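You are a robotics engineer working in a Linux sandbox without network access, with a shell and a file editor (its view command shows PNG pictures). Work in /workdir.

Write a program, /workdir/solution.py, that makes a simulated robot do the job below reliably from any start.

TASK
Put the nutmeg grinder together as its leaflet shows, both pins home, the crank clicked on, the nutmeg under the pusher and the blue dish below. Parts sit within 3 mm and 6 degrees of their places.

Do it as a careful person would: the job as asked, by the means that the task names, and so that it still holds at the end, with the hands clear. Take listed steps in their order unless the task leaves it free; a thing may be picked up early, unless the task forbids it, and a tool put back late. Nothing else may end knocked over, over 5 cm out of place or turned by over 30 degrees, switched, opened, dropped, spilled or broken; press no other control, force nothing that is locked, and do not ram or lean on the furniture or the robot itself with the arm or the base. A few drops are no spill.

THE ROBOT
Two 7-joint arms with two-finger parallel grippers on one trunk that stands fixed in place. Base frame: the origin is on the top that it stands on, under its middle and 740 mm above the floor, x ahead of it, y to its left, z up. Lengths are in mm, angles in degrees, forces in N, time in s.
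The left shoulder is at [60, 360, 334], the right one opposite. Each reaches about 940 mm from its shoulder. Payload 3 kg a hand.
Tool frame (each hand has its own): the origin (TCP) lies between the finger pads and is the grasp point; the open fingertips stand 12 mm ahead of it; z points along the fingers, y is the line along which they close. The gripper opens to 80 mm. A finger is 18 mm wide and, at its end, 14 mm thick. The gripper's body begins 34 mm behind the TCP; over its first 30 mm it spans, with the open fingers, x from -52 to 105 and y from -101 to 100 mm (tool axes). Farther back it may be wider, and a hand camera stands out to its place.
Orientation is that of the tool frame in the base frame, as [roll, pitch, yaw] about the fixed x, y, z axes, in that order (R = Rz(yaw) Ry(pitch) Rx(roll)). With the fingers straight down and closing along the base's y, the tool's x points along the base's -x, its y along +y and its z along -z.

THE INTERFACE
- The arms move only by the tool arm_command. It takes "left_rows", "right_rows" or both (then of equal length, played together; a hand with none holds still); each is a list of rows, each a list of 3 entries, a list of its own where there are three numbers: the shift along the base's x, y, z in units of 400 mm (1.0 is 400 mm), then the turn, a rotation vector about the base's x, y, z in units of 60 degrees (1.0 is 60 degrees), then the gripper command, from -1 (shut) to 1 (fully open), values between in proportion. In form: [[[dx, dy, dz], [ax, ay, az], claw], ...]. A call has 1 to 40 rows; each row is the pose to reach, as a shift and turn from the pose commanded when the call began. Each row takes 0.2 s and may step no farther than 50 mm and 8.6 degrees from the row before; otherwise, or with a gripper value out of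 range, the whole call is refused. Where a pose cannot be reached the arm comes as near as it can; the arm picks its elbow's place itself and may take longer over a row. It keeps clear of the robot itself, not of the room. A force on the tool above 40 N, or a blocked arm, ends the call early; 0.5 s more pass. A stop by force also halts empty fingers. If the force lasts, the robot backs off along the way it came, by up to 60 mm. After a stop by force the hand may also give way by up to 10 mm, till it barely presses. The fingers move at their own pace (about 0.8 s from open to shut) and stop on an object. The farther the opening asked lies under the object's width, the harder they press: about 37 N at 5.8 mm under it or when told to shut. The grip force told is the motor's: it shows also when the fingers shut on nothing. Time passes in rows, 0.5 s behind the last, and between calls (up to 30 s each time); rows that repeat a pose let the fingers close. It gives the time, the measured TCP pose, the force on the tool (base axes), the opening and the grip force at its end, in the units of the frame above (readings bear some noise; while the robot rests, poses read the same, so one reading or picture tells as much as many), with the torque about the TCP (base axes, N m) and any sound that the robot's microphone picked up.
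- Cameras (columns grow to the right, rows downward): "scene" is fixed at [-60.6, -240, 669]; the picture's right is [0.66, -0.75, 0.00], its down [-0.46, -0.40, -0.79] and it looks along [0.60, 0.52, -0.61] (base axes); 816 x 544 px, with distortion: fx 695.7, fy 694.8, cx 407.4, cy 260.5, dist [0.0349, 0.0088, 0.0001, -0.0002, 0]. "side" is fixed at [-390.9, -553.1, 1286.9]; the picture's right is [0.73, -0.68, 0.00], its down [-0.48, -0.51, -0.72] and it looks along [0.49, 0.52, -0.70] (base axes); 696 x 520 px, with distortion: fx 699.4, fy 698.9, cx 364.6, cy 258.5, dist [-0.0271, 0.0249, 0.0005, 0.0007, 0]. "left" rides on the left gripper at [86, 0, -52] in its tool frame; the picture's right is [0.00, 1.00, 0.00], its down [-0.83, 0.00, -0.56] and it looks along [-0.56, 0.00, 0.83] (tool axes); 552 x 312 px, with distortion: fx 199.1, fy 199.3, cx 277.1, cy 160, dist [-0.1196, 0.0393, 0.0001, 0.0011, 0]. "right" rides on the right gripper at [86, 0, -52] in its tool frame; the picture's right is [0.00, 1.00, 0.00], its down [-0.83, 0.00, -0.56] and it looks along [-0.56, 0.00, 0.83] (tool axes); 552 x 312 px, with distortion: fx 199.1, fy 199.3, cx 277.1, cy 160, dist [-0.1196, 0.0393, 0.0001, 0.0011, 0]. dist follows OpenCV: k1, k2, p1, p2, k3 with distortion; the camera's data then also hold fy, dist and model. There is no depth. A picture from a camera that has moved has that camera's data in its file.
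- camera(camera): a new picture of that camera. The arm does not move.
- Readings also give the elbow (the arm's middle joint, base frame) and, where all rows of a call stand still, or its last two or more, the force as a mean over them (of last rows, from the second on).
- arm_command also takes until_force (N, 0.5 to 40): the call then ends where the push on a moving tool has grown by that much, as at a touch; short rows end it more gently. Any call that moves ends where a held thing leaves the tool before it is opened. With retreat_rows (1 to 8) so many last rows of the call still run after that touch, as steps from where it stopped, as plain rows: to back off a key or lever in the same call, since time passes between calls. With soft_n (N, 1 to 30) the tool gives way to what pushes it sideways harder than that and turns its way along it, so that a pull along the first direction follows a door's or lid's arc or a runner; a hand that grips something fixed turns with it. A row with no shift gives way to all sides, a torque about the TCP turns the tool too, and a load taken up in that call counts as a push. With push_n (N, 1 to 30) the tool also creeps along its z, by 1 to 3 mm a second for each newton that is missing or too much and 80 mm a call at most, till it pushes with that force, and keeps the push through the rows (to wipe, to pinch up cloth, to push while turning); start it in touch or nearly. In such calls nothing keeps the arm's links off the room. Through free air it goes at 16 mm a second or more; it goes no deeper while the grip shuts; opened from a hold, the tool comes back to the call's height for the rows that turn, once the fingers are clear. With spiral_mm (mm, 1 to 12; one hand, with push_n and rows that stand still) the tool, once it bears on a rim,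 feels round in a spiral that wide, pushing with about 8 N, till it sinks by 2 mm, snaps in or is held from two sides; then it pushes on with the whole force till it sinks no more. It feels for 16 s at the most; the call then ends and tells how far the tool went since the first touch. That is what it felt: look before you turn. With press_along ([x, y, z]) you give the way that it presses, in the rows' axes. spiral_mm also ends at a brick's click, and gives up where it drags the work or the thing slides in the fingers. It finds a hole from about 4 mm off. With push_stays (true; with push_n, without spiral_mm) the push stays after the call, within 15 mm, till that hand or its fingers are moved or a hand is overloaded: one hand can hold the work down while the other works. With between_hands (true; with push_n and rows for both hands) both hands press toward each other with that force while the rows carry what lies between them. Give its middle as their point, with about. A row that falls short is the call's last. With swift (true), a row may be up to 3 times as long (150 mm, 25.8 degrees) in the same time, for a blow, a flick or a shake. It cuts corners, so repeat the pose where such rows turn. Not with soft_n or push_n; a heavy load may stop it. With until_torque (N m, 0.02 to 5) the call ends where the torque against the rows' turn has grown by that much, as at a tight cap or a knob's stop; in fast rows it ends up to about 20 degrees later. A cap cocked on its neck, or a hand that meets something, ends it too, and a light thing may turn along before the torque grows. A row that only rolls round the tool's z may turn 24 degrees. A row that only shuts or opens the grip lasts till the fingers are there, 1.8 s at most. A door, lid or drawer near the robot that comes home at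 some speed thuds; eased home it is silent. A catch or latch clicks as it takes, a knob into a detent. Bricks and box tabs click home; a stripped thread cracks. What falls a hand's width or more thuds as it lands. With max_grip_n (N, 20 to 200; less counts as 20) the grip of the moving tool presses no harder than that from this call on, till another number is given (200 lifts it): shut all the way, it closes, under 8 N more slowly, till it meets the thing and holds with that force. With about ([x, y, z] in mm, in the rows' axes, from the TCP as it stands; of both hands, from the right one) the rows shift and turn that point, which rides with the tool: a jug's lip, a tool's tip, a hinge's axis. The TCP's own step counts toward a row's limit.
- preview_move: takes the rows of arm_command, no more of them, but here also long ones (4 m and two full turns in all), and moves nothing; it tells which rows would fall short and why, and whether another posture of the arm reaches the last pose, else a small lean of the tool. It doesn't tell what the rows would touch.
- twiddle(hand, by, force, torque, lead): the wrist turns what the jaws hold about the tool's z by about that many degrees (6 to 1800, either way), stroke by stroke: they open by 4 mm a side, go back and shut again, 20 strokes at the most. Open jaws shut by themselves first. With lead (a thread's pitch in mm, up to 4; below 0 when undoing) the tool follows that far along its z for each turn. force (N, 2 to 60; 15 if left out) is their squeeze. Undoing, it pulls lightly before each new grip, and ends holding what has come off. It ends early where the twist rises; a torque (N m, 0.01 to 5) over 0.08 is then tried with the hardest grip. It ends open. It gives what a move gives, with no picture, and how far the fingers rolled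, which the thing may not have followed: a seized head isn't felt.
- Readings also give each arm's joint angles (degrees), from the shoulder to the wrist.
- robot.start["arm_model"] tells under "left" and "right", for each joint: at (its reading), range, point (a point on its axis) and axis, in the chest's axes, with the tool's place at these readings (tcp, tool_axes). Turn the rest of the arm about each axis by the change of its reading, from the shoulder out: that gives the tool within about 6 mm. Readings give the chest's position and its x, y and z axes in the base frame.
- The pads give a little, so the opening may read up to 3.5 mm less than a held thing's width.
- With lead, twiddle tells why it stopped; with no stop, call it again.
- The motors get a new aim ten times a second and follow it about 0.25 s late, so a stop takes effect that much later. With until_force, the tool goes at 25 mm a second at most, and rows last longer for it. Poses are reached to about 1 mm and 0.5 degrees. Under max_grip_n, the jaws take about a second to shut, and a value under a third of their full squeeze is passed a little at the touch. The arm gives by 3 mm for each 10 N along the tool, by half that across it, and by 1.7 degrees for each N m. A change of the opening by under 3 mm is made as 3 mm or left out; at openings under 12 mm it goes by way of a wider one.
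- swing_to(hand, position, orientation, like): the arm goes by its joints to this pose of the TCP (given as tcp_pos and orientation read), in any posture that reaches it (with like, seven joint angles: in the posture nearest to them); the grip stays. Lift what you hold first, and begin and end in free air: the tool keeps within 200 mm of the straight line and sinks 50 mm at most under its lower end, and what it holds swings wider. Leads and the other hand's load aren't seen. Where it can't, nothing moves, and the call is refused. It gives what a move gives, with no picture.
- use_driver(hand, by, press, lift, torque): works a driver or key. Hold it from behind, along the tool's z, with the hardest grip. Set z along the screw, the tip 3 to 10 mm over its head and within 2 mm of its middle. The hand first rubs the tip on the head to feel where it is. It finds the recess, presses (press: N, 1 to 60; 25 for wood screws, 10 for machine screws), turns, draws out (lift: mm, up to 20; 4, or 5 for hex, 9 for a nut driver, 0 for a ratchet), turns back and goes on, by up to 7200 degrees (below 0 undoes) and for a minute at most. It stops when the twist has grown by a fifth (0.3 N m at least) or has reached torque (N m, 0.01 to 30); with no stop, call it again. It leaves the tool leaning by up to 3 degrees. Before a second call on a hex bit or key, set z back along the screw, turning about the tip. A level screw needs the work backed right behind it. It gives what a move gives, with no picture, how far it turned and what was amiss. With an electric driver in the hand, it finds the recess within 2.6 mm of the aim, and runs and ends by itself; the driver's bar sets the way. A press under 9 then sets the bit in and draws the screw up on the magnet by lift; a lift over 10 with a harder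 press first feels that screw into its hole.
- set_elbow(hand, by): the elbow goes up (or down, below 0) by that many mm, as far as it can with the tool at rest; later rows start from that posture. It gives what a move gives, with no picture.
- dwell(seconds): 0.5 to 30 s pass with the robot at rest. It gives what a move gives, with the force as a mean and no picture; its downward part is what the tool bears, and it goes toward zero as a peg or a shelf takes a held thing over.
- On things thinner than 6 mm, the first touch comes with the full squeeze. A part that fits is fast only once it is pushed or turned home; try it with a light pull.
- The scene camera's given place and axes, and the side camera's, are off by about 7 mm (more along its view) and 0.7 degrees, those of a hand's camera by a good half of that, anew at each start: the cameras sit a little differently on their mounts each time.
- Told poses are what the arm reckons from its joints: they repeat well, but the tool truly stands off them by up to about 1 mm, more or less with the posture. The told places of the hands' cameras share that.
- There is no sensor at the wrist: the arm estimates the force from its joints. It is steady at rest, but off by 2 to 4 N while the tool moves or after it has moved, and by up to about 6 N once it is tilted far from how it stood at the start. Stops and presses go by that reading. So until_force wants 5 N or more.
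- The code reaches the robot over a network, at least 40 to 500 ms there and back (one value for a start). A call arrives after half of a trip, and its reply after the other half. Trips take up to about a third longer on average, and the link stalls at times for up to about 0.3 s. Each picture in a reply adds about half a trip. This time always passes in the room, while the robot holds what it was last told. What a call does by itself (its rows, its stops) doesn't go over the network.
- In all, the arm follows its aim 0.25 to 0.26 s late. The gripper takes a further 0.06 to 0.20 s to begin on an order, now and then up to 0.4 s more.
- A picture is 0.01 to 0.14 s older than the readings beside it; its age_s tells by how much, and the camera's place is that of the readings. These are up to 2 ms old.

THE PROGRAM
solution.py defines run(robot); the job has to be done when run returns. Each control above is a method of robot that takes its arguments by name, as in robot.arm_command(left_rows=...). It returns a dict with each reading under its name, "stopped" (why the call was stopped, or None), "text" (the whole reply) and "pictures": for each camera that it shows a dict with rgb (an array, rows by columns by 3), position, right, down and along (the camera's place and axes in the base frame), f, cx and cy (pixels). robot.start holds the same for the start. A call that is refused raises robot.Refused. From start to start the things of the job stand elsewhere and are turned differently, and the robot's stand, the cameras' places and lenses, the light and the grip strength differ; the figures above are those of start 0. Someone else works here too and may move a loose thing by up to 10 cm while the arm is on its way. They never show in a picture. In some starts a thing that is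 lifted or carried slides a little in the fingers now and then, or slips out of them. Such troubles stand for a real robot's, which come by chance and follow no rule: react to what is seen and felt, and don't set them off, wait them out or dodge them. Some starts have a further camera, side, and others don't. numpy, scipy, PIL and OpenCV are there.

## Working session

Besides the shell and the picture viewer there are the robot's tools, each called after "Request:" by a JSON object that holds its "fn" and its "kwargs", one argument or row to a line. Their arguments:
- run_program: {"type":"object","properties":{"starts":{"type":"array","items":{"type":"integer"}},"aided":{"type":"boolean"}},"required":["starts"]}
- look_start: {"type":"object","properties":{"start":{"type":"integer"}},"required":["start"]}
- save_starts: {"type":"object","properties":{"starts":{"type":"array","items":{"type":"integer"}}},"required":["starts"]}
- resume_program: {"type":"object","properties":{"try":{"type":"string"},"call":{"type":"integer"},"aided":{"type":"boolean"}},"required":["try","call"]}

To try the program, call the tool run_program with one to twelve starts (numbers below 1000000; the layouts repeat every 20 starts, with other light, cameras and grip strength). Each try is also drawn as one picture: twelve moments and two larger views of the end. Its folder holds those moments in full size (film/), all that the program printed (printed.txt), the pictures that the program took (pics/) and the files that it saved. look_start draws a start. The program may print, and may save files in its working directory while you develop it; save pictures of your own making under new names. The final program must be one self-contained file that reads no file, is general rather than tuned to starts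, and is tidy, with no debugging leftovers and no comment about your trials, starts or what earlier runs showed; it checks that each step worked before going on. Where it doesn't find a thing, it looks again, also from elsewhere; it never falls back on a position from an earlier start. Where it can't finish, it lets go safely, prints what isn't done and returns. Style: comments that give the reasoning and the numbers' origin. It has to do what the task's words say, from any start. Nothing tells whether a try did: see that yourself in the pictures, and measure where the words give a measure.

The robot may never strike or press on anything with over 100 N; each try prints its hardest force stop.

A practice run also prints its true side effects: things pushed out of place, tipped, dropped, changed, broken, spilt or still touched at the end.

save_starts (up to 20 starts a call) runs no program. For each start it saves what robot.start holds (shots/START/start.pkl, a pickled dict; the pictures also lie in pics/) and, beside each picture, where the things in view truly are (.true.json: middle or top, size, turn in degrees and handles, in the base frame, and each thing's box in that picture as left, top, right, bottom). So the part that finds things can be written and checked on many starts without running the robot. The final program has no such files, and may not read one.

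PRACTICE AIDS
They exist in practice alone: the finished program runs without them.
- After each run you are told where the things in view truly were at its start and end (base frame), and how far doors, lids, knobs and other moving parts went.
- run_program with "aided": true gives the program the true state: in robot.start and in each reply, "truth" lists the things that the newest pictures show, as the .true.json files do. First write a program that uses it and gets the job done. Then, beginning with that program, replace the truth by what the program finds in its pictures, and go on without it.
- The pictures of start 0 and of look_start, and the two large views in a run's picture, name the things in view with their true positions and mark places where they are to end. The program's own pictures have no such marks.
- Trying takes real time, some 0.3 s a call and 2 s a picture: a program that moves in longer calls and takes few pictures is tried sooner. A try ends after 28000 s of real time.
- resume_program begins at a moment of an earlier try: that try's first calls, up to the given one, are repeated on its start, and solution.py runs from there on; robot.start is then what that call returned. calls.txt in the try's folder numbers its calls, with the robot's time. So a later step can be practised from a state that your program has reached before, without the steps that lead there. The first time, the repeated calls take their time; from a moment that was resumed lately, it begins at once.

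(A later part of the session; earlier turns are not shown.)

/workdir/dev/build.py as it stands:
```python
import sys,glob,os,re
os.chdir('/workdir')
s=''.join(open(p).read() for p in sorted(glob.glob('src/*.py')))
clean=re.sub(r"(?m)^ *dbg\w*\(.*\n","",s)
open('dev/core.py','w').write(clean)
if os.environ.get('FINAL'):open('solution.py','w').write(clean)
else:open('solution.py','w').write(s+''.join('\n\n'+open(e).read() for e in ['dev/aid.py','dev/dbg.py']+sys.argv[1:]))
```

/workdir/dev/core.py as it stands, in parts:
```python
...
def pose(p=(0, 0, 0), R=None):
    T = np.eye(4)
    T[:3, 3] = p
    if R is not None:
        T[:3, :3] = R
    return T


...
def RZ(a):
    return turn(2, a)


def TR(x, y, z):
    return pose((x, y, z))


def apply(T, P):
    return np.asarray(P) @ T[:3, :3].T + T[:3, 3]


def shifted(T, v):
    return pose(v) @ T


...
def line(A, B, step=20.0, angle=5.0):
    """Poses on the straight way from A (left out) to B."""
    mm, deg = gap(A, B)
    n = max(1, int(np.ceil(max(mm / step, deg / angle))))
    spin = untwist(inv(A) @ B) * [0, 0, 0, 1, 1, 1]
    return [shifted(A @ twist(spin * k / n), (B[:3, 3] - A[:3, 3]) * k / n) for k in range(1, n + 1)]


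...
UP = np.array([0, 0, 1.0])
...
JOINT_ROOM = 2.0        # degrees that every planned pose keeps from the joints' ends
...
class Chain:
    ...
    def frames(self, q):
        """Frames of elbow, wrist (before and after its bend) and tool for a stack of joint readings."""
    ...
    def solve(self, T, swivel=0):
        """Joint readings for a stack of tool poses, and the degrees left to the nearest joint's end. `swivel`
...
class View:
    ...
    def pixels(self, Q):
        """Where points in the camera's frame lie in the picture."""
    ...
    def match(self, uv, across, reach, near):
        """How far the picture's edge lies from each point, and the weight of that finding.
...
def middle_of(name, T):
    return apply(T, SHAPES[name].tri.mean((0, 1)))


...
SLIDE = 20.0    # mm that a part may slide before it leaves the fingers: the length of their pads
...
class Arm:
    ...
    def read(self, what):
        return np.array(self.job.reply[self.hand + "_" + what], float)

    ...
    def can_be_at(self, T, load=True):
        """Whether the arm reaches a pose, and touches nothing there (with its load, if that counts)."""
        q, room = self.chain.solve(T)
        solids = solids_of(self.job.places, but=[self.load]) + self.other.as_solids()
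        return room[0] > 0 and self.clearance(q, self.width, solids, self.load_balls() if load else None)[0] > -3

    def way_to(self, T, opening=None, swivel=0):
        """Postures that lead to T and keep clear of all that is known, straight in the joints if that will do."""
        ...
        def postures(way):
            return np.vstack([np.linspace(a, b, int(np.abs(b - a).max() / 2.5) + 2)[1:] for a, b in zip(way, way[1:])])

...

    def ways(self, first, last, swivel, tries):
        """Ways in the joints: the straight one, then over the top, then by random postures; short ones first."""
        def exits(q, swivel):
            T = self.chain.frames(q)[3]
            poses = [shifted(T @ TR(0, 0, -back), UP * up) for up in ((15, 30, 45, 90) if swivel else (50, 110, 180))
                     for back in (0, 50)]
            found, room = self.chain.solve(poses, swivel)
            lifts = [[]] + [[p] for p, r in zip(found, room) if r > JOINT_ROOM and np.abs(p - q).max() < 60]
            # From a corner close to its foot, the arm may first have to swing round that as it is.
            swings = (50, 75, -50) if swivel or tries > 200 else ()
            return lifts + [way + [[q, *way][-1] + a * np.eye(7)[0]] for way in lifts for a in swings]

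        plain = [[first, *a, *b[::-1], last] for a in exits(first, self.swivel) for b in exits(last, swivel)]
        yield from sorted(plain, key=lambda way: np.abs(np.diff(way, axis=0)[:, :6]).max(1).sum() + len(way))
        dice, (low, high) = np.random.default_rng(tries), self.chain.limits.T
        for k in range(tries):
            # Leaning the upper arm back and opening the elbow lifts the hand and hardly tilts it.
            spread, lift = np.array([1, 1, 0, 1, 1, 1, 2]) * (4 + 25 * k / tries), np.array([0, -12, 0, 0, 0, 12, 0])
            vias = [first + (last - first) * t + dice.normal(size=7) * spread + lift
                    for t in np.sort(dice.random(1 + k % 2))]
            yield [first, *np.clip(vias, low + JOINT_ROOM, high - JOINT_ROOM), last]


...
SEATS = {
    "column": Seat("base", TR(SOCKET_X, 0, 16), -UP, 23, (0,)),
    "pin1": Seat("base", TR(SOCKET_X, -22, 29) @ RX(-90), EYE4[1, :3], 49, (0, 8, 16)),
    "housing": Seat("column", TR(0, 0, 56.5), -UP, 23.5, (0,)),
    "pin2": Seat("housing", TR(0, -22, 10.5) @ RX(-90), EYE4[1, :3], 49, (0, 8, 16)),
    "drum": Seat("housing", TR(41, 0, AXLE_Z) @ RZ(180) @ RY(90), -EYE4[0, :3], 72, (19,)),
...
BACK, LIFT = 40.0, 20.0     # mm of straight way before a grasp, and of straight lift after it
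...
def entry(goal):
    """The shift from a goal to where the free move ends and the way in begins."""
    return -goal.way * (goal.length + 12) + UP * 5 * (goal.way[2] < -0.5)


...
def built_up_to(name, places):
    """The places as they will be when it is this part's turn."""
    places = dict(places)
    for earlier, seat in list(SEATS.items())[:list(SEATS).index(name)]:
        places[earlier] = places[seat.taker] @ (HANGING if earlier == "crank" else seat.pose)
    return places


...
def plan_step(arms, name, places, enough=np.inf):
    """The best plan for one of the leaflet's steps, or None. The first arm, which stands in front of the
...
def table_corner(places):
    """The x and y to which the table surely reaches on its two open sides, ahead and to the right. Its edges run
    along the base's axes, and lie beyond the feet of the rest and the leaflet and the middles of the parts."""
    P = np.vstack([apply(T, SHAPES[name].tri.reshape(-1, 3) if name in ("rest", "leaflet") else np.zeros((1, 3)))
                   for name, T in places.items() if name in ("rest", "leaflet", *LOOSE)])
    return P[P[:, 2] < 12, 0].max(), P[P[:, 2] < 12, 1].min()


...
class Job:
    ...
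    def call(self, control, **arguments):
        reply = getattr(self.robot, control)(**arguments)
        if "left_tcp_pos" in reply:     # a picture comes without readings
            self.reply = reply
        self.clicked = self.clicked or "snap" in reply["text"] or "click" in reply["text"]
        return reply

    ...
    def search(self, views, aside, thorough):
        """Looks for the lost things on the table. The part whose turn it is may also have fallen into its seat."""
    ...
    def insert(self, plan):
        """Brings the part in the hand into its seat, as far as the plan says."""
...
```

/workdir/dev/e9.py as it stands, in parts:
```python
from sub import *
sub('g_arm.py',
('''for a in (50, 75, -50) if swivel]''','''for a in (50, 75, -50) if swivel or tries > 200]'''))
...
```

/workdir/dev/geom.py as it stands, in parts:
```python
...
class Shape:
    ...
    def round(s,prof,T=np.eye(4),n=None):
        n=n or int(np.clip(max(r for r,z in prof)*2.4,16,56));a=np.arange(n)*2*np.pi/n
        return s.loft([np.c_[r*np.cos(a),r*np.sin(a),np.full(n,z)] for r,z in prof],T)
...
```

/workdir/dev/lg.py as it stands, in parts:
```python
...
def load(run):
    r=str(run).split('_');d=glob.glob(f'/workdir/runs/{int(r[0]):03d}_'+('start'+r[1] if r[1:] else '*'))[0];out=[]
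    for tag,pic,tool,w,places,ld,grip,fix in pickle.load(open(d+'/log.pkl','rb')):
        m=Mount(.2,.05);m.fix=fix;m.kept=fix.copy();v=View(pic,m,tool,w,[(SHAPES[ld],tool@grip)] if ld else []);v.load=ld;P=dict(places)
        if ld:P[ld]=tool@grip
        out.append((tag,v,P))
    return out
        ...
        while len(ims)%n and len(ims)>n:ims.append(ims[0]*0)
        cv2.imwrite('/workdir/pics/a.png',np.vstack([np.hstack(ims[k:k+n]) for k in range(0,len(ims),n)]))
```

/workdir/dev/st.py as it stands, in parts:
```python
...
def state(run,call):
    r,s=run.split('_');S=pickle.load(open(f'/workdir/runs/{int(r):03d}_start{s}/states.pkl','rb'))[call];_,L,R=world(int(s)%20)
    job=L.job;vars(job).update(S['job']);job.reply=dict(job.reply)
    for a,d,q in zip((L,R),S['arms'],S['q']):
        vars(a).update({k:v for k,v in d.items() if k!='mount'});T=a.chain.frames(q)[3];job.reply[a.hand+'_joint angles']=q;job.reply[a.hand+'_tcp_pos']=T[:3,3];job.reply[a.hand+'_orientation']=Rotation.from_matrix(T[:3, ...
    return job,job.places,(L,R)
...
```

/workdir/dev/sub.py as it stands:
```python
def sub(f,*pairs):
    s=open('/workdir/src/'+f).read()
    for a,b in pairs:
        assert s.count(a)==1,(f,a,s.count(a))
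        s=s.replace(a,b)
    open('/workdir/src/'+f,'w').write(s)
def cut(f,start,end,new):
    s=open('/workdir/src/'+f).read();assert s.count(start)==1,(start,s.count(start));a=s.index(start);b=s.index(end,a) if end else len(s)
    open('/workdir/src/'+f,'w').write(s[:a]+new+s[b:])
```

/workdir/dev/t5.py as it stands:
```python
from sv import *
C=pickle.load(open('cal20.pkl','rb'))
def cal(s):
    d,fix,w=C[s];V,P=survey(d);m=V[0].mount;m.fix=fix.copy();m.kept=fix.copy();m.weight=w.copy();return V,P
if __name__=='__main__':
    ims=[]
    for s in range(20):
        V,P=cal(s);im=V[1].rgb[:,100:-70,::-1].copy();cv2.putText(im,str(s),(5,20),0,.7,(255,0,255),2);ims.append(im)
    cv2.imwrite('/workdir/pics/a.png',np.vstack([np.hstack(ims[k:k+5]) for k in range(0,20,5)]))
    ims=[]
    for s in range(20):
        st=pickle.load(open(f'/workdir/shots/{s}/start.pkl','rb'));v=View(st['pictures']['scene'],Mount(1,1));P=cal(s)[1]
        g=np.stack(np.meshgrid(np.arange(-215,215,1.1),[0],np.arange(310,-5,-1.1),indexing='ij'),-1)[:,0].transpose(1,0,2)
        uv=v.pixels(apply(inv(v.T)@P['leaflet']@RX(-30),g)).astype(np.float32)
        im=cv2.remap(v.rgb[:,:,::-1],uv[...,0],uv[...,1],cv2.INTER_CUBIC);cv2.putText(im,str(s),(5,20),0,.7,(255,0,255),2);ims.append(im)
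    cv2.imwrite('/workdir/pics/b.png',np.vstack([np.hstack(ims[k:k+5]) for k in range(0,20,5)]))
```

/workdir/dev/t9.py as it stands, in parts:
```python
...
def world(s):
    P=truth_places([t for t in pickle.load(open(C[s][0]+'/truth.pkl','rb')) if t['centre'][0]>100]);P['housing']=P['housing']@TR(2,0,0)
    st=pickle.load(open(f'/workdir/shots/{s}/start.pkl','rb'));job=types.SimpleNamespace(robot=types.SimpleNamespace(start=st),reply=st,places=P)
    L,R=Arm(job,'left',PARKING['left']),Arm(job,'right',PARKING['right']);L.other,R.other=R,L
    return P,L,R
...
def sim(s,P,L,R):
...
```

```bash
cd /workdir; cat > dev/pj.py <<'EOF'
import json,glob,sys,numpy as np
# dev/pj.py RUN_START lo hi [all]: camera places of the program's pictures between two calls
r,s=sys.argv[1].split('_');d=f'/workdir/runs/{int(r):03d}_start{s}';lo,hi=map(int,sys.argv[2:4])
calls={int(l.split()[0]):l.split() for l in open(d+'/calls.txt')}
F=sorted((f for f in glob.glob(d+'/pics/*.json') if '/000_' not in f),key=lambda f:int(f.split('/')[-1].split('_')[0]))
P=dict(zip([k for k,c in calls.items() if c[3]=='camera'],F))
for k in range(lo,hi+1):
    if k in P:
        j=json.load(open(P[k]));R=np.array([j['right'],j['down'],j['along']]).T
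        z=R@[0,-.56,.83];x=R@[0,-.83,-.56];tcp=np.array(j['position'])-86*x+52*z
        print(k,calls[k][1],P[k].split('/')[-1][:-5],'tcp',tcp.round().tolist(),'z',z.round(2).tolist(),'x',x.round(2).tolist())
    elif len(sys.argv)>4:print(' ',*calls[k])
EOF
python3 dev/pj.py 74_90 530 560 1;python3 dev/pj.py 74_94 740 790 1 | grep -A12 -B3 "723_"
```

```text
530 765.5 580_left tcp [386.0, 80.0, 259.0] z [0.19, 0.53, -0.83] x [0.28, 0.78, 0.56]
  531 769.0 s arm_command
  532 770.1 s arm_command
533 770.2 583_left tcp [538.0, 147.0, 259.0] z [0.55, -0.1, -0.83] x [0.82, -0.15, 0.56]
  534 774.7 s arm_command
  535 779.2 s arm_command
  536 783.7 s arm_command
  537 788.1 s arm_command
  538 792.5 s arm_command
  539 793.5 s arm_command
540 793.6 590_left tcp [540.0, 334.0, 258.0] z [0.53, -0.19, -0.83] x [0.78, -0.28, 0.56]
  541 797.6 s arm_command
  542 801.6 s arm_command
  543 805.8 s arm_command
  544 810.0 s arm_command
  545 812.0 s arm_command
546 812.2 597_left tcp [372.0, 288.0, 259.0] z [0.35, 0.43, -0.83] x [0.54, 0.64, 0.55]
  547 816.3 s arm_command
  548 819.0 s arm_command
549 819.1 600_left tcp [259.0, 315.0, 259.0] z [-0.52, 0.2, -0.83] x [-0.78, 0.29, 0.56]
  550 830.0 s arm_command
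  551 830.8 s arm_command
552 830.8 603_left tcp [646.0, 169.0, 94.0] z [-0.33, 0.74, -0.59] x [0.25, 0.67, 0.7]
  553 833.0 s arm_command
554 833.1 605_left tcp [563.0, 184.0, 110.0] z [0.29, 0.63, -0.72] x [0.31, 0.65, 0.69]
  555 835.2 s arm_command
556 835.2 607_left tcp [532.0, 218.0, 117.0] z [0.56, 0.35, -0.75] x [-0.15, 0.93, 0.33]
  557 838.5 s arm_command
  558 841.6 s arm_command
  559 843.8 s arm_command
560 843.9 612_left tcp [332.0, 139.0, 259.0] z [-0.56, 0.0, -0.83] x [-0.83, -0.0, 0.56]
```

```bash
cd /workdir; python3 dev/pj.py 74_90 455 475 1;python3 dev/pj.py 74_94 640 700 1 | grep -A10 -B1 "723_"
```

```text
  455 641.2 s set_elbow
456 641.3 502_left tcp [664.0, 180.0, 71.0] z [-0.05, -0.05, -1.0] x [-0.75, -0.66, 0.08]
  457 642.4 s arm_command
  458 643.4 s arm_command
  459 646.0 s arm_command
  460 647.0 s arm_command
  461 648.0 s arm_command
  462 649.9 s arm_command
  463 650.6 s arm_command
464 650.7 511_left tcp [660.0, 179.0, 32.0] z [-0.06, -0.05, -1.0] x [-0.75, -0.65, 0.08]
  465 652.2 s arm_command
  466 653.1 s set_elbow
467 653.2 514_left tcp [661.0, 178.0, 52.0] z [-0.06, -0.05, -1.0] x [-0.75, -0.65, 0.08]
  468 655.7 s arm_command
  469 659.3 s arm_command
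  470 660.1 s set_elbow
471 660.3 518_left tcp [289.0, 156.0, 259.0] z [-0.52, 0.19, -0.83] x [-0.78, 0.28, 0.56]
  472 664.4 s arm_command
  473 665.2 s arm_command
474 665.3 521_left tcp [439.0, 108.0, 259.0] z [0.01, 0.56, -0.83] x [0.0, 0.83, 0.56]
  475 668.1 s arm_command
  666 1344.8 s arm_command
667 1345.3 723_left tcp [662.0, 284.0, 32.0] z [-0.11, -0.22, -0.97] x [-0.44, -0.86, 0.25]
  668 1347.3 s arm_command
669 1347.7 725_left tcp [661.0, 284.0, 51.0] z [-0.11, -0.22, -0.97] x [-0.44, -0.86, 0.25]
  670 1351.1 s arm_command
  671 1355.1 s arm_command
672 1355.5 728_left tcp [290.0, 156.0, 258.0] z [-0.52, 0.19, -0.84] x [-0.78, 0.29, 0.55]
  673 1360.1 s arm_command
674 1360.5 730_left tcp [440.0, 108.0, 259.0] z [-0.0, 0.56, -0.83] x [-0.0, 0.83, 0.56]
  675 1363.9 s arm_command
  676 1365.4 s arm_command
677 1365.9 733_left tcp [578.0, 163.0, 259.0] z [0.55, 0.09, -0.83] x [0.82, 0.14, 0.56]
```

```bash
cd /workdir/dev; export OMP_NUM_THREADS=1 OPENBLAS_NUM_THREADS=1; cat > t30.py <<'EOF'
import sys;sys.path.insert(0,'/workdir/dev')
from core import *
import pickle,glob,re,os
for d in sorted(glob.glob('/workdir/runs/0[4-7]*')):
    if not os.path.exists(d+'/states.pkl') or not os.path.exists(d+'/dbg.txt'):continue
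    L=open(d+'/dbg.txt').read().split('\n');S=None
    for i,l in enumerate(L):
        m=re.match(r'TROUBLE .* the (\w+) slipped out of the fingers (\d+)',l)
        if not m:continue
        name,c=m[1],int(m[2])
        try:S=S or pickle.load(open(d+'/states.pkl','rb'))
        except Exception as e:print(d,e);break
        if c+1 not in S:continue
        a=[a for a in S[c]['arms'] if a['load']==name]
        if not a:continue
        a=a[0];src=middle_of(name,a['source']) if a.get('source') is not None else np.zeros(3)
        at=middle_of(name,S[c+1]['job']['places'][name])
        row=re.search(r'row (\d+)',L[i-1]);land=None
        for k in L[i+1:]:
            mm=re.match(r'refound '+name+r' (\[.*?\]) (\[.*?\])',k)
            if mm:
                T=pose(eval(mm[1]),Rotation.from_euler('xyz',eval(mm[2]),degrees=True).as_matrix());land=middle_of(name,T);break
            if k.startswith('take '+name) or k.startswith('done'):break
        slid=any('SLID' in k for k in L[i-4:i])
        print(d[-11:].lstrip('/'),name,'row',row and row[1],'slid' if slid else '', 'from',src.round().astype(int).tolist(),'moved',(at-src).round().astype(int).tolist(),'landed',None if land is None else ((land-at)[:2].round().astype(int).tolist(),int(np.hypot(*(land-at)[:2]))))
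EOF
python3 t30.py
```

```text
040_start7 chute row 4  from [405, 263, 21] moved [73, 41, 53] landed ([-28, -22], 35)
041_start2 crank row 4  from [262, 157, 14] moved [7, 6, 102] landed ([16, 13], 20)
041_start7 housing row 15  from [220, 305, 53] moved [170, 74, 114] landed ([-70, -83], 108)
046_start7 crank row 11  from [241, 166, 14] moved [40, 136, 63] landed ([-35, -40], 53)
046_start7 crank row None  from [248, 261, 13] moved [0, -1, 23] landed ([3, -1], 2)
051_start5 dish row 4  from [626, 313, 12] moved [0, 0, 20] landed ([1, 0], 0)
056_start23 column row None  from [250, 444, 40] moved [72, 23, 108] landed ([-22, -57], 60)
056_start26 pin1 row None  from [433, 172, 19] moved [-32, 78, 39] landed ([81, -80], 114)
056_start30 pin1 row None  from [461, 205, 19] moved [-63, 99, 99] landed ([-11, 36], 37)
056_start30 pin2 row None  from [411, 201, 19] moved [-10, 135, 84] landed ([-68, -75], 100)
056_start30 drum row None  from [549, 217, 39] moved [-24, 112, 83] landed None
056_start30 crank row None  from [292, 209, 14] moved [4, 17, 29] landed ([8, -3], 8)
056_start31 pin1 row None  from [418, 77, 19] moved [-55, 78, 46] landed ([102, -79], 128)
056_start32 nutmeg row None  from [580, 147, 11] moved [-2, 22, 48] landed None
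056_start32 pusher row None  from [681, 349, 47] moved [-98, 11, 163] landed ([-1, 1], 1)
056_start33 column row None  from [213, 294, 40] moved [65, 11, 71] landed ([14, -62], 63)
056_start34 column row None  from [274, 372, 40] moved [74, 21, 40] landed ([32, -66], 73)
056_start35 column row None  from [283, 420, 40] moved [97, -11, 66] landed ([-41, -14], 43)
056_start36 pin1 row None  from [412, 147, 19] moved [-54, 132, 43] landed ([4, -132], 132)
056_start37 pin1 row None  from [433, 126, 19] moved [-10, 40, 53] landed ([-36, -6], 36)
056_start39 column row None  from [197, 212, 40] moved [215, 179, 76] landed None
056_start39 drum row None  from [505, 217, 39] moved [5, 162, 100] landed ([-10, 21], 22)
056_start40 column row None  from [545, 441, 40] moved [-74, -64, 61] landed ([5, 0], 5)
056_start40 housing row None  from [184, 178, 53] moved [38, 4, 78] landed ([-19, 77], 78)
058_start0 crank row None  from [264, 183, 14] moved [27, 16, 57] landed None
058_start1 housing row None  from [311, 509, 53] moved [31, -12, 94] landed ([-60, 15], 61)
058_start10 housing row None  from [163, 239, 53] moved [75, 52, 124] landed ([-108, -176], 206)
058_start10 drum row None  from [548, 216, 39] moved [-53, 147, 98] landed ([1, 4], 4)
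058_start10 crank row None  from [292, 209, 14] moved [10, 64, 134] landed ([52, 40], 65)
058_start11 pin1 row None  from [468, 78, 19] moved [0, 0, 20] landed ([0, 0], 0)
058_start11 housing row None  from [216, 293, 53] moved [0, 0, 21] landed ([-1, 1], 1)
058_start2 drum row None  from [549, 178, 39] moved [-79, 146, 96] landed ([12, 5], 12)
058_start2 crank row 4  from [263, 158, 14] moved [-3, 21, 76] landed ([39, -28], 47)
058_start2 chute row None  from [638, 118, 21] moved [0, 0, 20] landed ([1, 0], 0)
058_start2 pusher row None  from [689, 405, 47] moved [-60, -33, 115] landed None
058_start3 housing row None  from [173, 522, 53] moved [81, -10, 83] landed ([-70, 66], 96)
058_start4 pin1 row None  from [427, 164, 19] moved [1, -1, 53] landed ([-14, 7], 15)
058_start4 crank row None  from [293, 189, 14] moved [-6, 132, 178] landed ([-58, -12], 59)
058_start5 column row None  from [208, 343, 40] moved [8, 0, 25] landed ([12, -4], 13)
058_start5 pin1 row None  from [432, 165, 19] moved [15, 52, 68] landed ([38, 27], 46)
058_start6 housing row 10  from [233, 377, 53] moved [56, -10, 53] landed ([-75, 58], 94)
058_start7 column row None  from [271, 383, 40] moved [121, -1, 101] landed None
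058_start7 drum row None  from [523, 159, 39] moved [0, 0, 20] landed ([0, -1], 1)
058_start7 chute row None  from [555, 413, 21] moved [0, 0, 21] landed ([-1, -1], 0)
058_start7 chute row 4  from [555, 412, 21] moved [3, 1, 92] landed ([6, -14], 15)
058_start7 nutmeg row None  from [330, 278, 11] moved [1, 0, 20] landed ([0, -1], 0)
058_start8 pin2 row None  from [481, 253, 19] moved [-23, 94, 82] landed ([1, 23], 22)
058_start8 chute row None  from [578, 429, 21] moved [2, 0, 115] landed ([1, 1], 1)
058_start8 nutmeg row None  from [340, 244, 11] moved [29, 20, 50] landed None
058_start9 housing row None  from [190, 270, 53] moved [0, 0, 19] landed ([0, 0], 0)
058_start9 pin2 row None  from [389, 123, 19] moved [5, 16, 30] landed ([-53, -17], 55)
59_start112 column row None  from [574, 344, 40] moved [-14, 4, 29] landed ([0, 0], 0)
59_start112 pin1 row None  from [418, 228, 19] moved [2, 28, 39] landed ([0, -1], 0)
59_start112 drum row None  from [557, 232, 39] moved [0, 0, 19] landed ([0, 0], 0)
59_start112 crank row None  from [269, 269, 14] moved [18, 46, 77] landed ([21, -103], 105)
59_start114 column row None  from [276, 373, 40] moved [0, 0, 20] landed ([-1, -1], 1)
59_start114 housing row None  from [255, 285, 53] moved [169, 72, 158] landed ([-90, -63], 110)
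59_start114 pin2 row None  from [441, 169, 19] moved [1, -1, 20] landed ([0, 6], 6)
59_start114 crank row None  from [212, 159, 14] moved [118, 106, 160] landed ([45, 40], 60)
59_start114 nutmeg row None  from [307, 437, 11] moved [0, 0, 20] landed ([1, -1], 1)
59_start114 dish row None  from [666, 135, 12] moved [-48, 133, 40] landed ([0, -1], 0)
59_start115 pin1 row None  from [433, 167, 19] moved [-12, 38, 43] landed ([-52, -2], 51)
59_start115 crank row None  from [229, 226, 14] moved [54, 120, 119] landed ([-17, 24], 29)
59_start116 column row None  from [198, 105, 40] moved [11, 6, 70] landed ([0, 0], 0)
59_start116 housing row None  from [504, 413, 53] moved [-65, -51, 92] landed ([3, 5], 6)
59_start116 chute row None  from [626, 443, 21] moved [0, 0, 20] landed ([0, 0], 0)
59_start117 pin1 row None  from [432, 127, 19] moved [-13, 54, 46] landed ([-17, 36], 40)
59_start117 drum row None  from [570, 131, 39] moved [-27, 78, 68] landed ([38, -12], 40)
59_start117 crank row None  from [283, 121, 14] moved [-5, 25, 31] landed ([-2, 9], 8)
59_start118 chute row None  from [517, 374, 21] moved [-35, -11, 82] landed ([-61, 89], 108)
59_start119 pin1 row None  from [368, 209, 19] moved [48, 105, 90] landed ([2, 1], 2)
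59_start119 housing row 4  from [606, 211, 53] moved [-8, 12, 77] landed None
59_start121 column row None  from [195, 451, 40] moved [143, 9, 57] landed ([4, -23], 23)
59_start121 pin1 row None  from [418, 277, 19] moved [-23, 103, 30] landed ([-1, 7], 6)
59_start121 pin2 row None  from [469, 277, 19] moved [-54, 84, 74] landed ([1, 0], 1)
59_start122 crank row None  from [263, 157, 14] moved [17, 53, 185] landed ([20, -34], 39)
59_start123 column row None  from [250, 444, 40] moved [1, 0, 20] landed ([0, 0], 0)
59_start123 pin1 row None  from [397, 268, 19] moved [-28, 166, 61] landed ([-8, 8], 11)
59_start123 crank row None  from [265, 328, 14] moved [0, 1, 20] landed ([-4, -3], 4)
59_start123 chute row None  from [667, 390, 21] moved [-51, 46, 92] landed ([18, -15], 23)
59_start123 nutmeg row None  from [635, 251, 11] moved [-11, 42, 61] landed ([0, -1], 1)
59_start123 dish row None  from [512, 401, 12] moved [-51, 68, 59] landed ([2, 1], 1)
062_start42 base row 8  from [370, 342, 12] moved [1, 13, 24] landed ([0, -4], 4)
063_start54 crank row 10  from [210, 158, 14] moved [74, 48, 93] landed ([-22, -2], 22)
063_start57 base row 5 slid from [441, 278, 12] moved [-3, 5, 67] landed ([8, -3], 8)
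063_start57 base row 4  from [446, 280, 12] moved [-2, 2, 69] landed ([42, 82], 92)
068_start67 crank row 16  from [240, 167, 14] moved [67, 239, 123] landed ([49, 54], 73)
068_start68 housing row None  from [281, 469, 53] moved [276, -117, 176] landed ([143, -71], 159)
071_start67 chute row 6  from [496, 247, 21] moved [-2, -21, 113] landed ([-6, 78], 78)
073_start77 crank row 12  from [248, 182, 14] moved [43, 101, 124] landed ([9, -7], 11)
073_start77 crank row None  from [349, 105, 14] moved [-34, 188, 156] landed ([16, 77], 79)
073_start78 housing row 9 slid from [491, 277, 53] moved [-155, 29, 176] landed ([58, -65], 87)
```

```bash
cd /workdir/dev; cat t9.py; cat aid.py | head -40; ls
```

```text
from t5 import *
import time,types
def world(s):
    P=truth_places([t for t in pickle.load(open(C[s][0]+'/truth.pkl','rb')) if t['centre'][0]>100]);P['housing']=P['housing']@TR(2,0,0)
    st=pickle.load(open(f'/workdir/shots/{s}/start.pkl','rb'));job=types.SimpleNamespace(robot=types.SimpleNamespace(start=st),reply=st,places=P)
    L,R=Arm(job,'left',PARKING['left']),Arm(job,'right',PARKING['right']);L.other,R.other=R,L
    return P,L,R
def desc(p):
    if not p:return 'NONE'
    T=p.goal.pose@p.grasp;t=np.degrees(np.arccos(-T[2,2].clip(-1,1)))
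    return "R"*(p.arm.hand=="right")+f"{p.margin:.0f}/t{t:.0f}"+(f"/s{p.goal.short}" if p.goal.cost and p.goal.short else'')
def sim(s,P,L,R):
    t=time.time();A=(L,R);S=plan_site(A,P);o=[f'{s} {time.time()-t:.0f}s base {P["base"][:2,3].round()} {yaw_of(P["base"]):.0f}']
    def fix(doable,site,tag):
        for r in RESORTS:
            for a in A:a.daring,a.swivels=r
            if fix1(doable,site,tag):return True
    def fix1(doable,site,tag):
        for _ in range(5):
            if doable(P):return True
            t=time.time();p=plan_aside(A,doable,P,list(SEATS),site);o.append(f'[{tag}: {p and p.name} {desc(p)} {p and p.goal.pose[:2,3].round()} {time.time()-t:.0f}s]')
            if not p:return False
            P[p.name]=p.goal.pose
    if S is not None and fix(lambda P:plan_shift(A,'base',S,P),S,'base'):
        o.append(f'-> {S[:2,3].round()} {yaw_of(S):.0f} {desc(plan_shift(A,"base",S,P))}');P['base']=S
    for n in SEATS:fix(lambda P:lack(A,[n],P)<UNDOABLE,P['base'],n)
    for n in SEATS:
        st=built_up_to(n,P)
        for k,r in enumerate(RESORTS):
            for a in A:a.daring,a.swivels=r
            p=plan_step(A,n,st)
            if p:break
        o.append(n[:4]+' '+desc(p)+'!'*k)
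    print(' '.join(o),flush=True)
if __name__=='__main__':
  for s in map(int,sys.argv[1:]):sim(s,*world(s))
def truth_places(things):
    out={};pins=[]
    for t in things:
        c=np.array(t['centre']);n=t['name'];y=t['yaw']
        if 'pin' in n:pins.append(TR(*c)@RZ(y)@RX(-90)@TR(0,0,-13.5))
        elif 'grating' in n:out['drum']=TR(*c)@RZ(y-20)@RY(90)@TR(0,0,-44)
        elif 'crank' in n:out['crank']=TR(*c)@RZ(y+180)@RX(90)@TR(-28,0,2)
        elif 'leaflet' in n:out['leaflet']=TR(c[0],c[1],0)@RZ(y)@TR(0,-96.5,0)
        else:
            for k in('base','column','housing','chute','pusher','dish','nutmeg','rest'):
                if k in n:out[k]=TR(c[0],c[1],0)@RZ(y)
    for k,T in zip(('pin1','pin2'),sorted(pins,key=lambda T:T[0,3])):out[k]=T
    return out
def fmt(T):
    return f"{np.round(T[:3,3],1).tolist()} {np.round(Rotation.from_matrix(T[:3,:3]).as_euler('xyz',degrees=True),1).tolist()}"
def overlay(v,things,z=2):
    im=cv2.resize(v.rgb[:,:,::-1],None,fx=z,fy=z,interpolation=cv2.INTER_CUBIC)
    for i,(sh,T) in enumerate(things):
        P,uv,n=v.outline(sh,T,[t for j,t in enumerate(things) if j!=i],True)
        for u in (uv+.5)*z-.5:cv2.circle(im,(int(round(u[0])),int(round(u[1]))),1 if z>1 else 0,(0,255,0),-1)
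    return im
aid.py
armarm.pkl
build.py
c_kin_swivel.py.txt
cal20.pkl
cl.py
core.py
d.sh
dbg.py
dimfit.py
drop.py
ds.py
e.py
e1.py
e2.py
e3.py
e4.py
e5.py
e6.py
e7.py
e8.py
e9.py
exp1.py
exp2.py
exp3.py
exp4.py
exp5.py
exp6.py
expjob.py
fit15.pkl
flip.py
geom.py
lg.py
lib0.py
lint.py
mkstate.py
models0.py
o1.txt
o2.txt
off.py
p3.py
p5.py
pj.py
plot.py
postures.txt
prof.out
rect.py
res.py
rp.py
sheet.py
show.py
show2.py
sites.pkl
st.py
state.py
sub.py
sv.py
t1.py
t10.py
t11.py
t12.py
t13.py
t14.py
t15.py
t16.py
t17.py
t18.py
t19.py
t2.py
t20.py
t21.py
t22.py
t23.py
t24.py
t25.py
t26.py
t27.py
t28.py
t29.py
t3.py
t30.py
t31.py
t32.py
t33.py
t34.py
t35.py
t36.py
t37.py
t38.py
t39.py
t4.py
t40.py
t41.py
t42.py
t43.py
t44.py
t45.py
t5.py
t50.py
t51.py
t52.py
t53.py
t54.py
t55.py
t56.py
t57.py
t58.py
t59.py
t6.py
t60.py
t61.py
t62.py
t63.py
t64.py
t7.py
t70.py
t8.py
t80.py
t81.py
t82.py
t83.py
t84.py
t85.py
t86.py
t9.py
why.py
zoom.py
```

```bash
cd /workdir; export OMP_NUM_THREADS=1 OPENBLAS_NUM_THREADS=1; cp dev/core.py dev/core_old.py; cat > /tmp/e1.py <<'EOF'
import sys; sys.path.insert(0,'/workdir/dev')
from sub import *
sub('g_arm.py',
('''    def ways(self, first, last, swivel, tries):
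        """Ways in the joints: the straight one, then over the top, then by random postures; short ones first."""
        def exits(q, swivel):
            T = self.chain.frames(q)[3]
            poses = [shifted(T @ TR(0, 0, -back), UP * up) for up in ((15, 30, 45, 90) if swivel else (50, 110, 180))
                     for back in (0, 50)]
            found, room = self.chain.solve(poses, swivel)
            lifts = [[]] + [[p] for p, r in zip(found, room) if r > JOINT_ROOM and np.abs(p - q).max() < 60]
            # From a corner close to its foot, the arm may first have to swing round that as it is.
            swings = (50, 75, -50) if swivel or tries > 200 else ()
            return lifts + [way + [[q, *way][-1] + a * np.eye(7)[0]] for way in lifts for a in swings]

        plain = [[first, *a, *b[::-1], last] for a in exits(first, self.swivel) for b in exits(last, swivel)]
        yield from sorted(plain, key=lambda way: np.abs(np.diff(way, axis=0)[:, :6]).max(1).sum() + len(way))
''','''    def bounce(self, q):
        """How far the load might get past the table's open edges, should it slip in one of these postures. A part
        bounces about as far as it falls."""
        x, y, z = (self.chain.frames(q)[3] @ self.grip)[:, :3, 3].T
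        far, near = table_corner(self.job.places)
        return max((z - np.minimum(far - x, y - near)).max(), 0)

    def ways(self, first, last, swivel, tries):
        """Ways in the joints: straight or over the top, then by random postures; short ones first. Near the table's
        edges a load is kept low, and may go inward before it rises."""
        def steps_to(poses, q, swivel):
            found, room = self.chain.solve(poses, swivel)
            return [[p] for p, r in zip(found, room) if r > JOINT_ROOM and np.abs(p - q).max() < 60]

        def exits(q, swivel, swings=()):
            T, heights = self.chain.frames(q)[3], (15, 30, 45, 90) if swivel else (50, 110, 180)
            lifts = [[]] + steps_to([shifted(T @ TR(0, 0, -back), UP * up) for up in heights for back in (0, 50)],
                                    q, swivel)
            return lifts + [way + [[q, *way][-1] + a * np.eye(7)[0]] for way in lifts for a in swings]

        def cost(way):
            length = np.abs(np.diff(way, axis=0)[:, :6]).max(1).sum() + len(way)
            return length + (self.bounce(way) if self.load else 0)

        # From a corner close to its foot, the arm may first have to swing round that as it is.
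        starts, ends = (exits(q, aside, (50, 75, -50) if aside or tries > 200 else ())
                        for q, aside in ((first, self.swivel), (last, swivel)))
        if self.load and not self.swivel and self.bounce(np.vstack(starts[1:] + [first])) > 50:
            inward = [shifted(self.T, way * length + UP * up) for way in RZ(np.array([90, 135, 180]))[:, :3, 0]
                      for length in (80, 160) for up in (20, 55)]
            starts += [[p, *lift] for p, in steps_to(inward, first, 0) for lift in exits(p, 0)]
        yield from sorted(([first, *a, *b[::-1], last] for a in starts for b in ends), key=cost)
'''))
EOF
python3 /tmp/e1.py; python3 dev/build.py; python3 dev/lint.py; cd dev; cat > t90.py <<'EOF'
from t9 import *
import core_old,io,contextlib
def setup(arm,p,P):
    T=shifted(p.lying@p.grasp,UP*LIFT)
    def put(a,T):
        q=a.chain.solve(T)[0][0];r=a.job.reply
        r[a.hand+'_tcp_pos']=T[:3,3];r[a.hand+'_orientation']=Rotation.from_matrix(T[:3,:3]).as_euler('xyz',degrees=True);r[a.hand+'_joint angles']=q
    put(arm.other,arm.other.parking);put(arm,T);arm.job.reply[arm.hand+'_width']=p.width
    arm.load,arm.grip=p.name,inv(p.grasp);arm.job.places={**P,p.name:T@arm.grip}
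for s in map(int,sys.argv[1:]):
    P,L,R=world(s)
    with contextlib.redirect_stdout(io.StringIO()):sim(s,P,L,R)
    corner=table_corner(P);o=[f'{s} corner {np.round(corner)}']
    for n in SEATS:
        st=built_up_to(n,P)
        for a in (L,R):a.daring,a.swivels,a.load=0,(0,),None
        p=plan_step((L,R),n,st)
        if not p:continue
        a=p.arm;setup(a,p,st);T=shifted(p.goal.pose@p.grasp,entry(p.goal));H=shifted(T,UP*SLIDE);T=H if a.can_be_at(H) else T
        res=[]
        for f in (core_old.Arm.ways,Arm.ways):
            a.ways=f.__get__(a);t=time.time();q=a.way_to(T);t=time.time()-t
            if q is None:res.append('none');continue
            x,y,z=(a.chain.frames(q)[3]@a.grip)[:,:3,3].T
            b=(z-np.minimum(corner[0]-x,y-corner[1])).max();res.append((round(b),len(q),round(t,1)))
        if res[0]=='none' or res[1]=='none' or max(res[0][0],res[1][0])>35 or res[1][2]>2:o.append(f'{n} {res[0]}->{res[1]}')
    print('  '.join(o),flush=True)
EOF
(timeout 560 python3 t90.py 10 14 0 1 2 3 4 5 6 7 > o1.txt 2>&1 &) ; timeout 560 python3 t90.py 8 9 11 12 13 15 16 17 18 19 > o2.txt 2>&1; sleep 5; cat o1.txt o2.txt
```

```text
unused def run
undefined set()
2606 lines; >120: 0 >130: 0
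10 corner [699. 145.]  pin2 (53, 17, 0.0)->(6, 16, 0.1)
14 corner [665. 110.]  pin2 (54, 13, 0.0)->(7, 13, 0.1)  crank (97, 26, 0.1)->(97, 26, 1.0)  chute (46, 26, 0.0)->(46, 26, 0.1)  pusher (53, 25, 0.0)->(53, 25, 0.1)
0 corner [662.  98.]  pin1 (52, 16, 0.0)->(0, 17, 0.1)  chute (37, 35, 0.0)->(37, 35, 0.1)
1 corner [640. 227.]  pin1 (63, 12, 0.0)->(9, 10, 0.1)  drum (56, 11, 0.0)->(10, 11, 0.1)  crank (179, 36, 0.1)->(110, 40, 0.9)  nutmeg (71, 37, 0.0)->(71, 37, 0.1)
2 corner [689. 115.]  pin1 (60, 12, 0.0)->(5, 10, 0.1)  crank (75, 20, 0.0)->(75, 20, 0.2)  nutmeg (135, 43, 0.1)->(135, 43, 0.8)  pusher (57, 35, 0.0)->(57, 35, 0.1)
3 corner [689. 213.]  pin2 (57, 13, 0.0)->(9, 14, 0.1)  crank (54, 40, 0.1)->(54, 40, 0.7)
4 corner [682. 112.]  pin1 (61, 12, 0.0)->(6, 11, 0.1)  housing (64, 56, 0.1)->(64, 56, 1.1)  crank (100, 16, 0.0)->(89, 17, 0.3)  nutmeg (143, 57, 0.0)->(83, 57, 0.2)
5 corner [625. 110.]  pin1 (57, 12, 0.0)->(4, 11, 0.1)  pin2 (58, 10, 0.0)->(11, 14, 0.1)  drum (76, 8, 0.0)->(76, 8, 0.1)  chute (59, 51, 0.1)->(59, 51, 0.2)  nutmeg (107, 31, 0.0)->(88, 31, 0.1)  pusher (90, 22, 0.0)->(90, 22, 0.1)
6 corner [675. 112.]  pin1 (53, 7, 0.0)->(1, 10, 0.1)  crank (132, 18, 0.2)->(43, 24, 0.1)  chute (61, 31, 0.0)->(61, 31, 0.0)  nutmeg (108, 79, 0.0)->(91, 83, 0.2)  pusher (40, 22, 0.0)->(40, 22, 0.1)
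7 corner [656. 103.]  pin2 (60, 17, 0.0)->(5, 15, 0.1)  drum (54, 11, 0.0)->(14, 10, 0.1)
8 corner [705. 200.]  pin2 (60, 16, 0.0)->(12, 17, 0.1)  crank (39, 39, 0.0)->(-13, 33, 0.1)
9 corner [672.  62.]  pin1 (52, 9, 0.0)->(-1, 10, 0.1)  pin2 (55, 11, 0.0)->(1, 12, 0.1)  nutmeg (77, 71, 0.0)->(77, 71, 0.1)
11 corner [673.  27.]  pin1 (63, 19, 0.0)->(10, 17, 0.1)  crank (249, 42, 0.1)->(211, 34, 1.0)  dish (53, 118, 0.0)->(10, 125, 0.1)
12 corner [680. 146.]  pusher (65, 27, 0.0)->(65, 27, 0.1)  dish (63, 22, 0.0)->(16, 24, 0.1)
13 corner [654. 136.]  pin1 (63, 13, 0.0)->(8, 12, 0.1)  nutmeg (74, 26, 0.1)->(74, 26, 0.5)
15 corner [650. 112.]  pin1 (56, 10, 0.0)->(3, 9, 0.1)  crank (47, 20, 0.2)->(47, 20, 1.8)  nutmeg (38, 27, 0.0)->(38, 27, 0.2)
16 corner [653.  94.]  column (59, 27, 0.0)->(18, 31, 0.0)  crank (82, 21, 0.0)->(22, 23, 0.1)  nutmeg (283, 104, 0.1)->(283, 104, 0.8)  pusher (65, 29, 0.0)->(65, 29, 0.1)
17 corner [710.  76.]  pin1 (63, 10, 0.0)->(10, 9, 0.1)  crank (70, 22, 0.0)->(70, 22, 0.3)  dish (70, 42, 0.0)->(32, 39, 0.1)
18 corner [648. 101.]  pin1 (56, 11, 0.0)->(3, 11, 0.1)
19 corner [675. 156.]  housing (36, 65, 0.0)->(46, 70, 0.1)  pin2 (59, 10, 0.0)->(12, 15, 0.1)  drum (87, 13, 0.0)->(59, 15, 0.1)  nutmeg (73, 32, 0.0)->(73, 32, 0.1)
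```

```bash
cd /workdir; cat > solution.py <<'EOF'
def run(robot):
    print(robot.start["text"][:1500])
    print([t for t in robot.start.get("truth") or [] if "chute" in t["name"]])
EOF
```

```text
(no output)
```

Request:
{"fn": "resume_program", "kwargs": {
  "try": "074_start90",
  "call": 468,
  "aided": true
}}

```text
start 90: the program ran to its end; ended at 656 s after 0 calls; force stops 0; side effects: grater chute on the floor; picture: runs/075_start90/film.png
truly, at the start (base frame, mm): iron grinder base middle [446.0, 387.0, 20.0], turned -10.0 degrees; square column middle [312.0, 348.0, 40.0], turned -148.0 degrees; lock pin middle [412.0, 190.0, 19.0], turned 5.0 degrees; grinder housing middle [166.0, 239.0, 47.0], turned 161.0 degrees; lock pin middle [462.0, 195.0, 19.0], turned 5.0 degrees; grating drum middle [535.0, 216.0, 39.0], turned -155.0 degrees; feed chute middle [661.0, 178.0, 21.0], turned 41.0 degrees; round nutmeg middle [613.0, 416.0, 11.0], turned 113.0 degrees; wooden pusher middle [600.0, 321.0, 30.0], turned 149.0 degrees; blue catch dish middle [699.0, 388.0, 12.0], turned -42.0 degrees; red grinder crank middle [294.0, 205.0, 14.0], turned -73.0 degrees; grinder leaflet middle [438.0, 566.0, 133.0], turned 0.0 degrees; drum rest middle [476.0, 210.0, 11.0], turned 5.0 degrees
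truly, at the end (base frame, mm): iron grinder base middle [446.0, 387.0, 20.0], turned -10.0 degrees; square column middle [412.0, 393.0, 56.0], turned 170.0 degrees; lock pin middle [411.0, 383.0, 83.0], turned -10.0 degrees; grinder housing middle [411.0, 393.0, 119.0], turned -10.0 degrees; lock pin middle [410.0, 384.0, 29.0], turned -11.0 degrees; grating drum middle [411.0, 392.0, 124.0], turned 80.0 degrees; feed chute middle [756.0, 318.0, -59.0], turned 165.0 degrees; round nutmeg middle [613.0, 416.0, 11.0], turned 113.0 degrees; wooden pusher middle [600.0, 321.0, 30.0], turned 149.0 degrees; blue catch dish middle [699.0, 388.0, 12.0], turned -42.0 degrees; red grinder crank middle [360.0, 402.0, 96.0], turned 13.0 degrees; drum rest middle [476.0, 210.0, 11.0], turned 5.0 degrees; grinder leaflet middle [438.0, 566.0, 133.0], turned 0.0 degrees
time: 655.7
left_tcp_pos: [604.1, 270.4, 151.9]
left_orientation: [-179.6, -4.3, -157.0]
left_ft_force: [-0.6, -0.4, 0.5]
left_moment: [0.08, -0.26, -0.07]
left_width: 0.0
left_gripper_force: 19.2
left_joint angles: [-7.9, 17.8, 16.8, 124.2, -3.7, 42.3, 34.1]
left_elbow: [234.0, 360.0, 611.0]
right_tcp_pos: [460.2, -259.9, 320.2]
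right_orientation: [-179.9, 0.1, -179.8]
right_ft_force: [3.1, 0.1, -2.0]
right_moment: [0.09, 0.2, -0.08]
right_width: 36.8
right_gripper_force: 0.0
right_joint angles: [14.6, -22.8, -0.4, 144.3, -0.4, 58.4, 14.1]
right_elbow: [15.1, -372.0, 657.0]
left joints allow a turn about the tool's z of: [280.0, -90.0]
chest position: [0.0, 0.1, 334.1]
chest axes: [[1.0, -0.0001, 0.0], [0.0001, 1.0, 0.0], [0.0, 0.0, 1.0]]
heard: thud
stopped in row 10 (left hand): the held thing left the tool; the commanded pose is now the measured one
[{'name': 'feed chute', 'centre': [745.0, 319.0, -18.0], 'size': [36.0, 36.0, 42.0], 'yaw': -68.0, 'tilt': 98, 'foot_top_z': [-41.0, 4.0]}]
```

```bash
cd /workdir; cp bak/final_074.py solution.py
```

```text
(no output)
```

```bash
cd /workdir/dev; export OMP_NUM_THREADS=1 OPENBLAS_NUM_THREADS=1; cat > t91.py <<'EOF'
from lg import *
ims=[]
for r in ('73_77','73_78','73_80','73_81','73_84','73_88'):
    L=load(r)[:6];P=load(r)[10][2]
    g=np.stack(np.meshgrid(np.arange(100,850,1.5),np.arange(650,-100,-1.5),[0.]),-1)[:,:,0];acc=0;n=1e-6
    for tag,v,_ in L:
        Q=apply(inv(v.T),g);u,w=np.moveaxis(v.pixels(Q).astype(np.float32),-1,0)
        f=cv2.remap(v.free,u,w,cv2.INTER_NEAREST)[...,None].astype(float);acc=acc+f*cv2.remap(v.image,u,w,cv2.INTER_LINEAR);n=n+f
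    im=np.ascontiguousarray((acc/n)[:,:,::-1].astype(np.uint8));far,near=table_corner(P)
    cv2.line(im,(int((far-100)/1.5),0),(int((far-100)/1.5),500),(0,255,0));cv2.line(im,(0,int((650-near)/1.5)),(500,int((650-near)/1.5)),(0,255,0))
    cv2.putText(im,f'{r} {far:.0f} {near:.0f}',(5,20),0,.6,(255,0,255),2);ims.append(im)
cv2.imwrite('/workdir/pics/a.png',np.vstack([np.hstack(ims[:3]),np.hstack(ims[3:])]))
EOF
python3 t91.py
```

```text
(no output)
```

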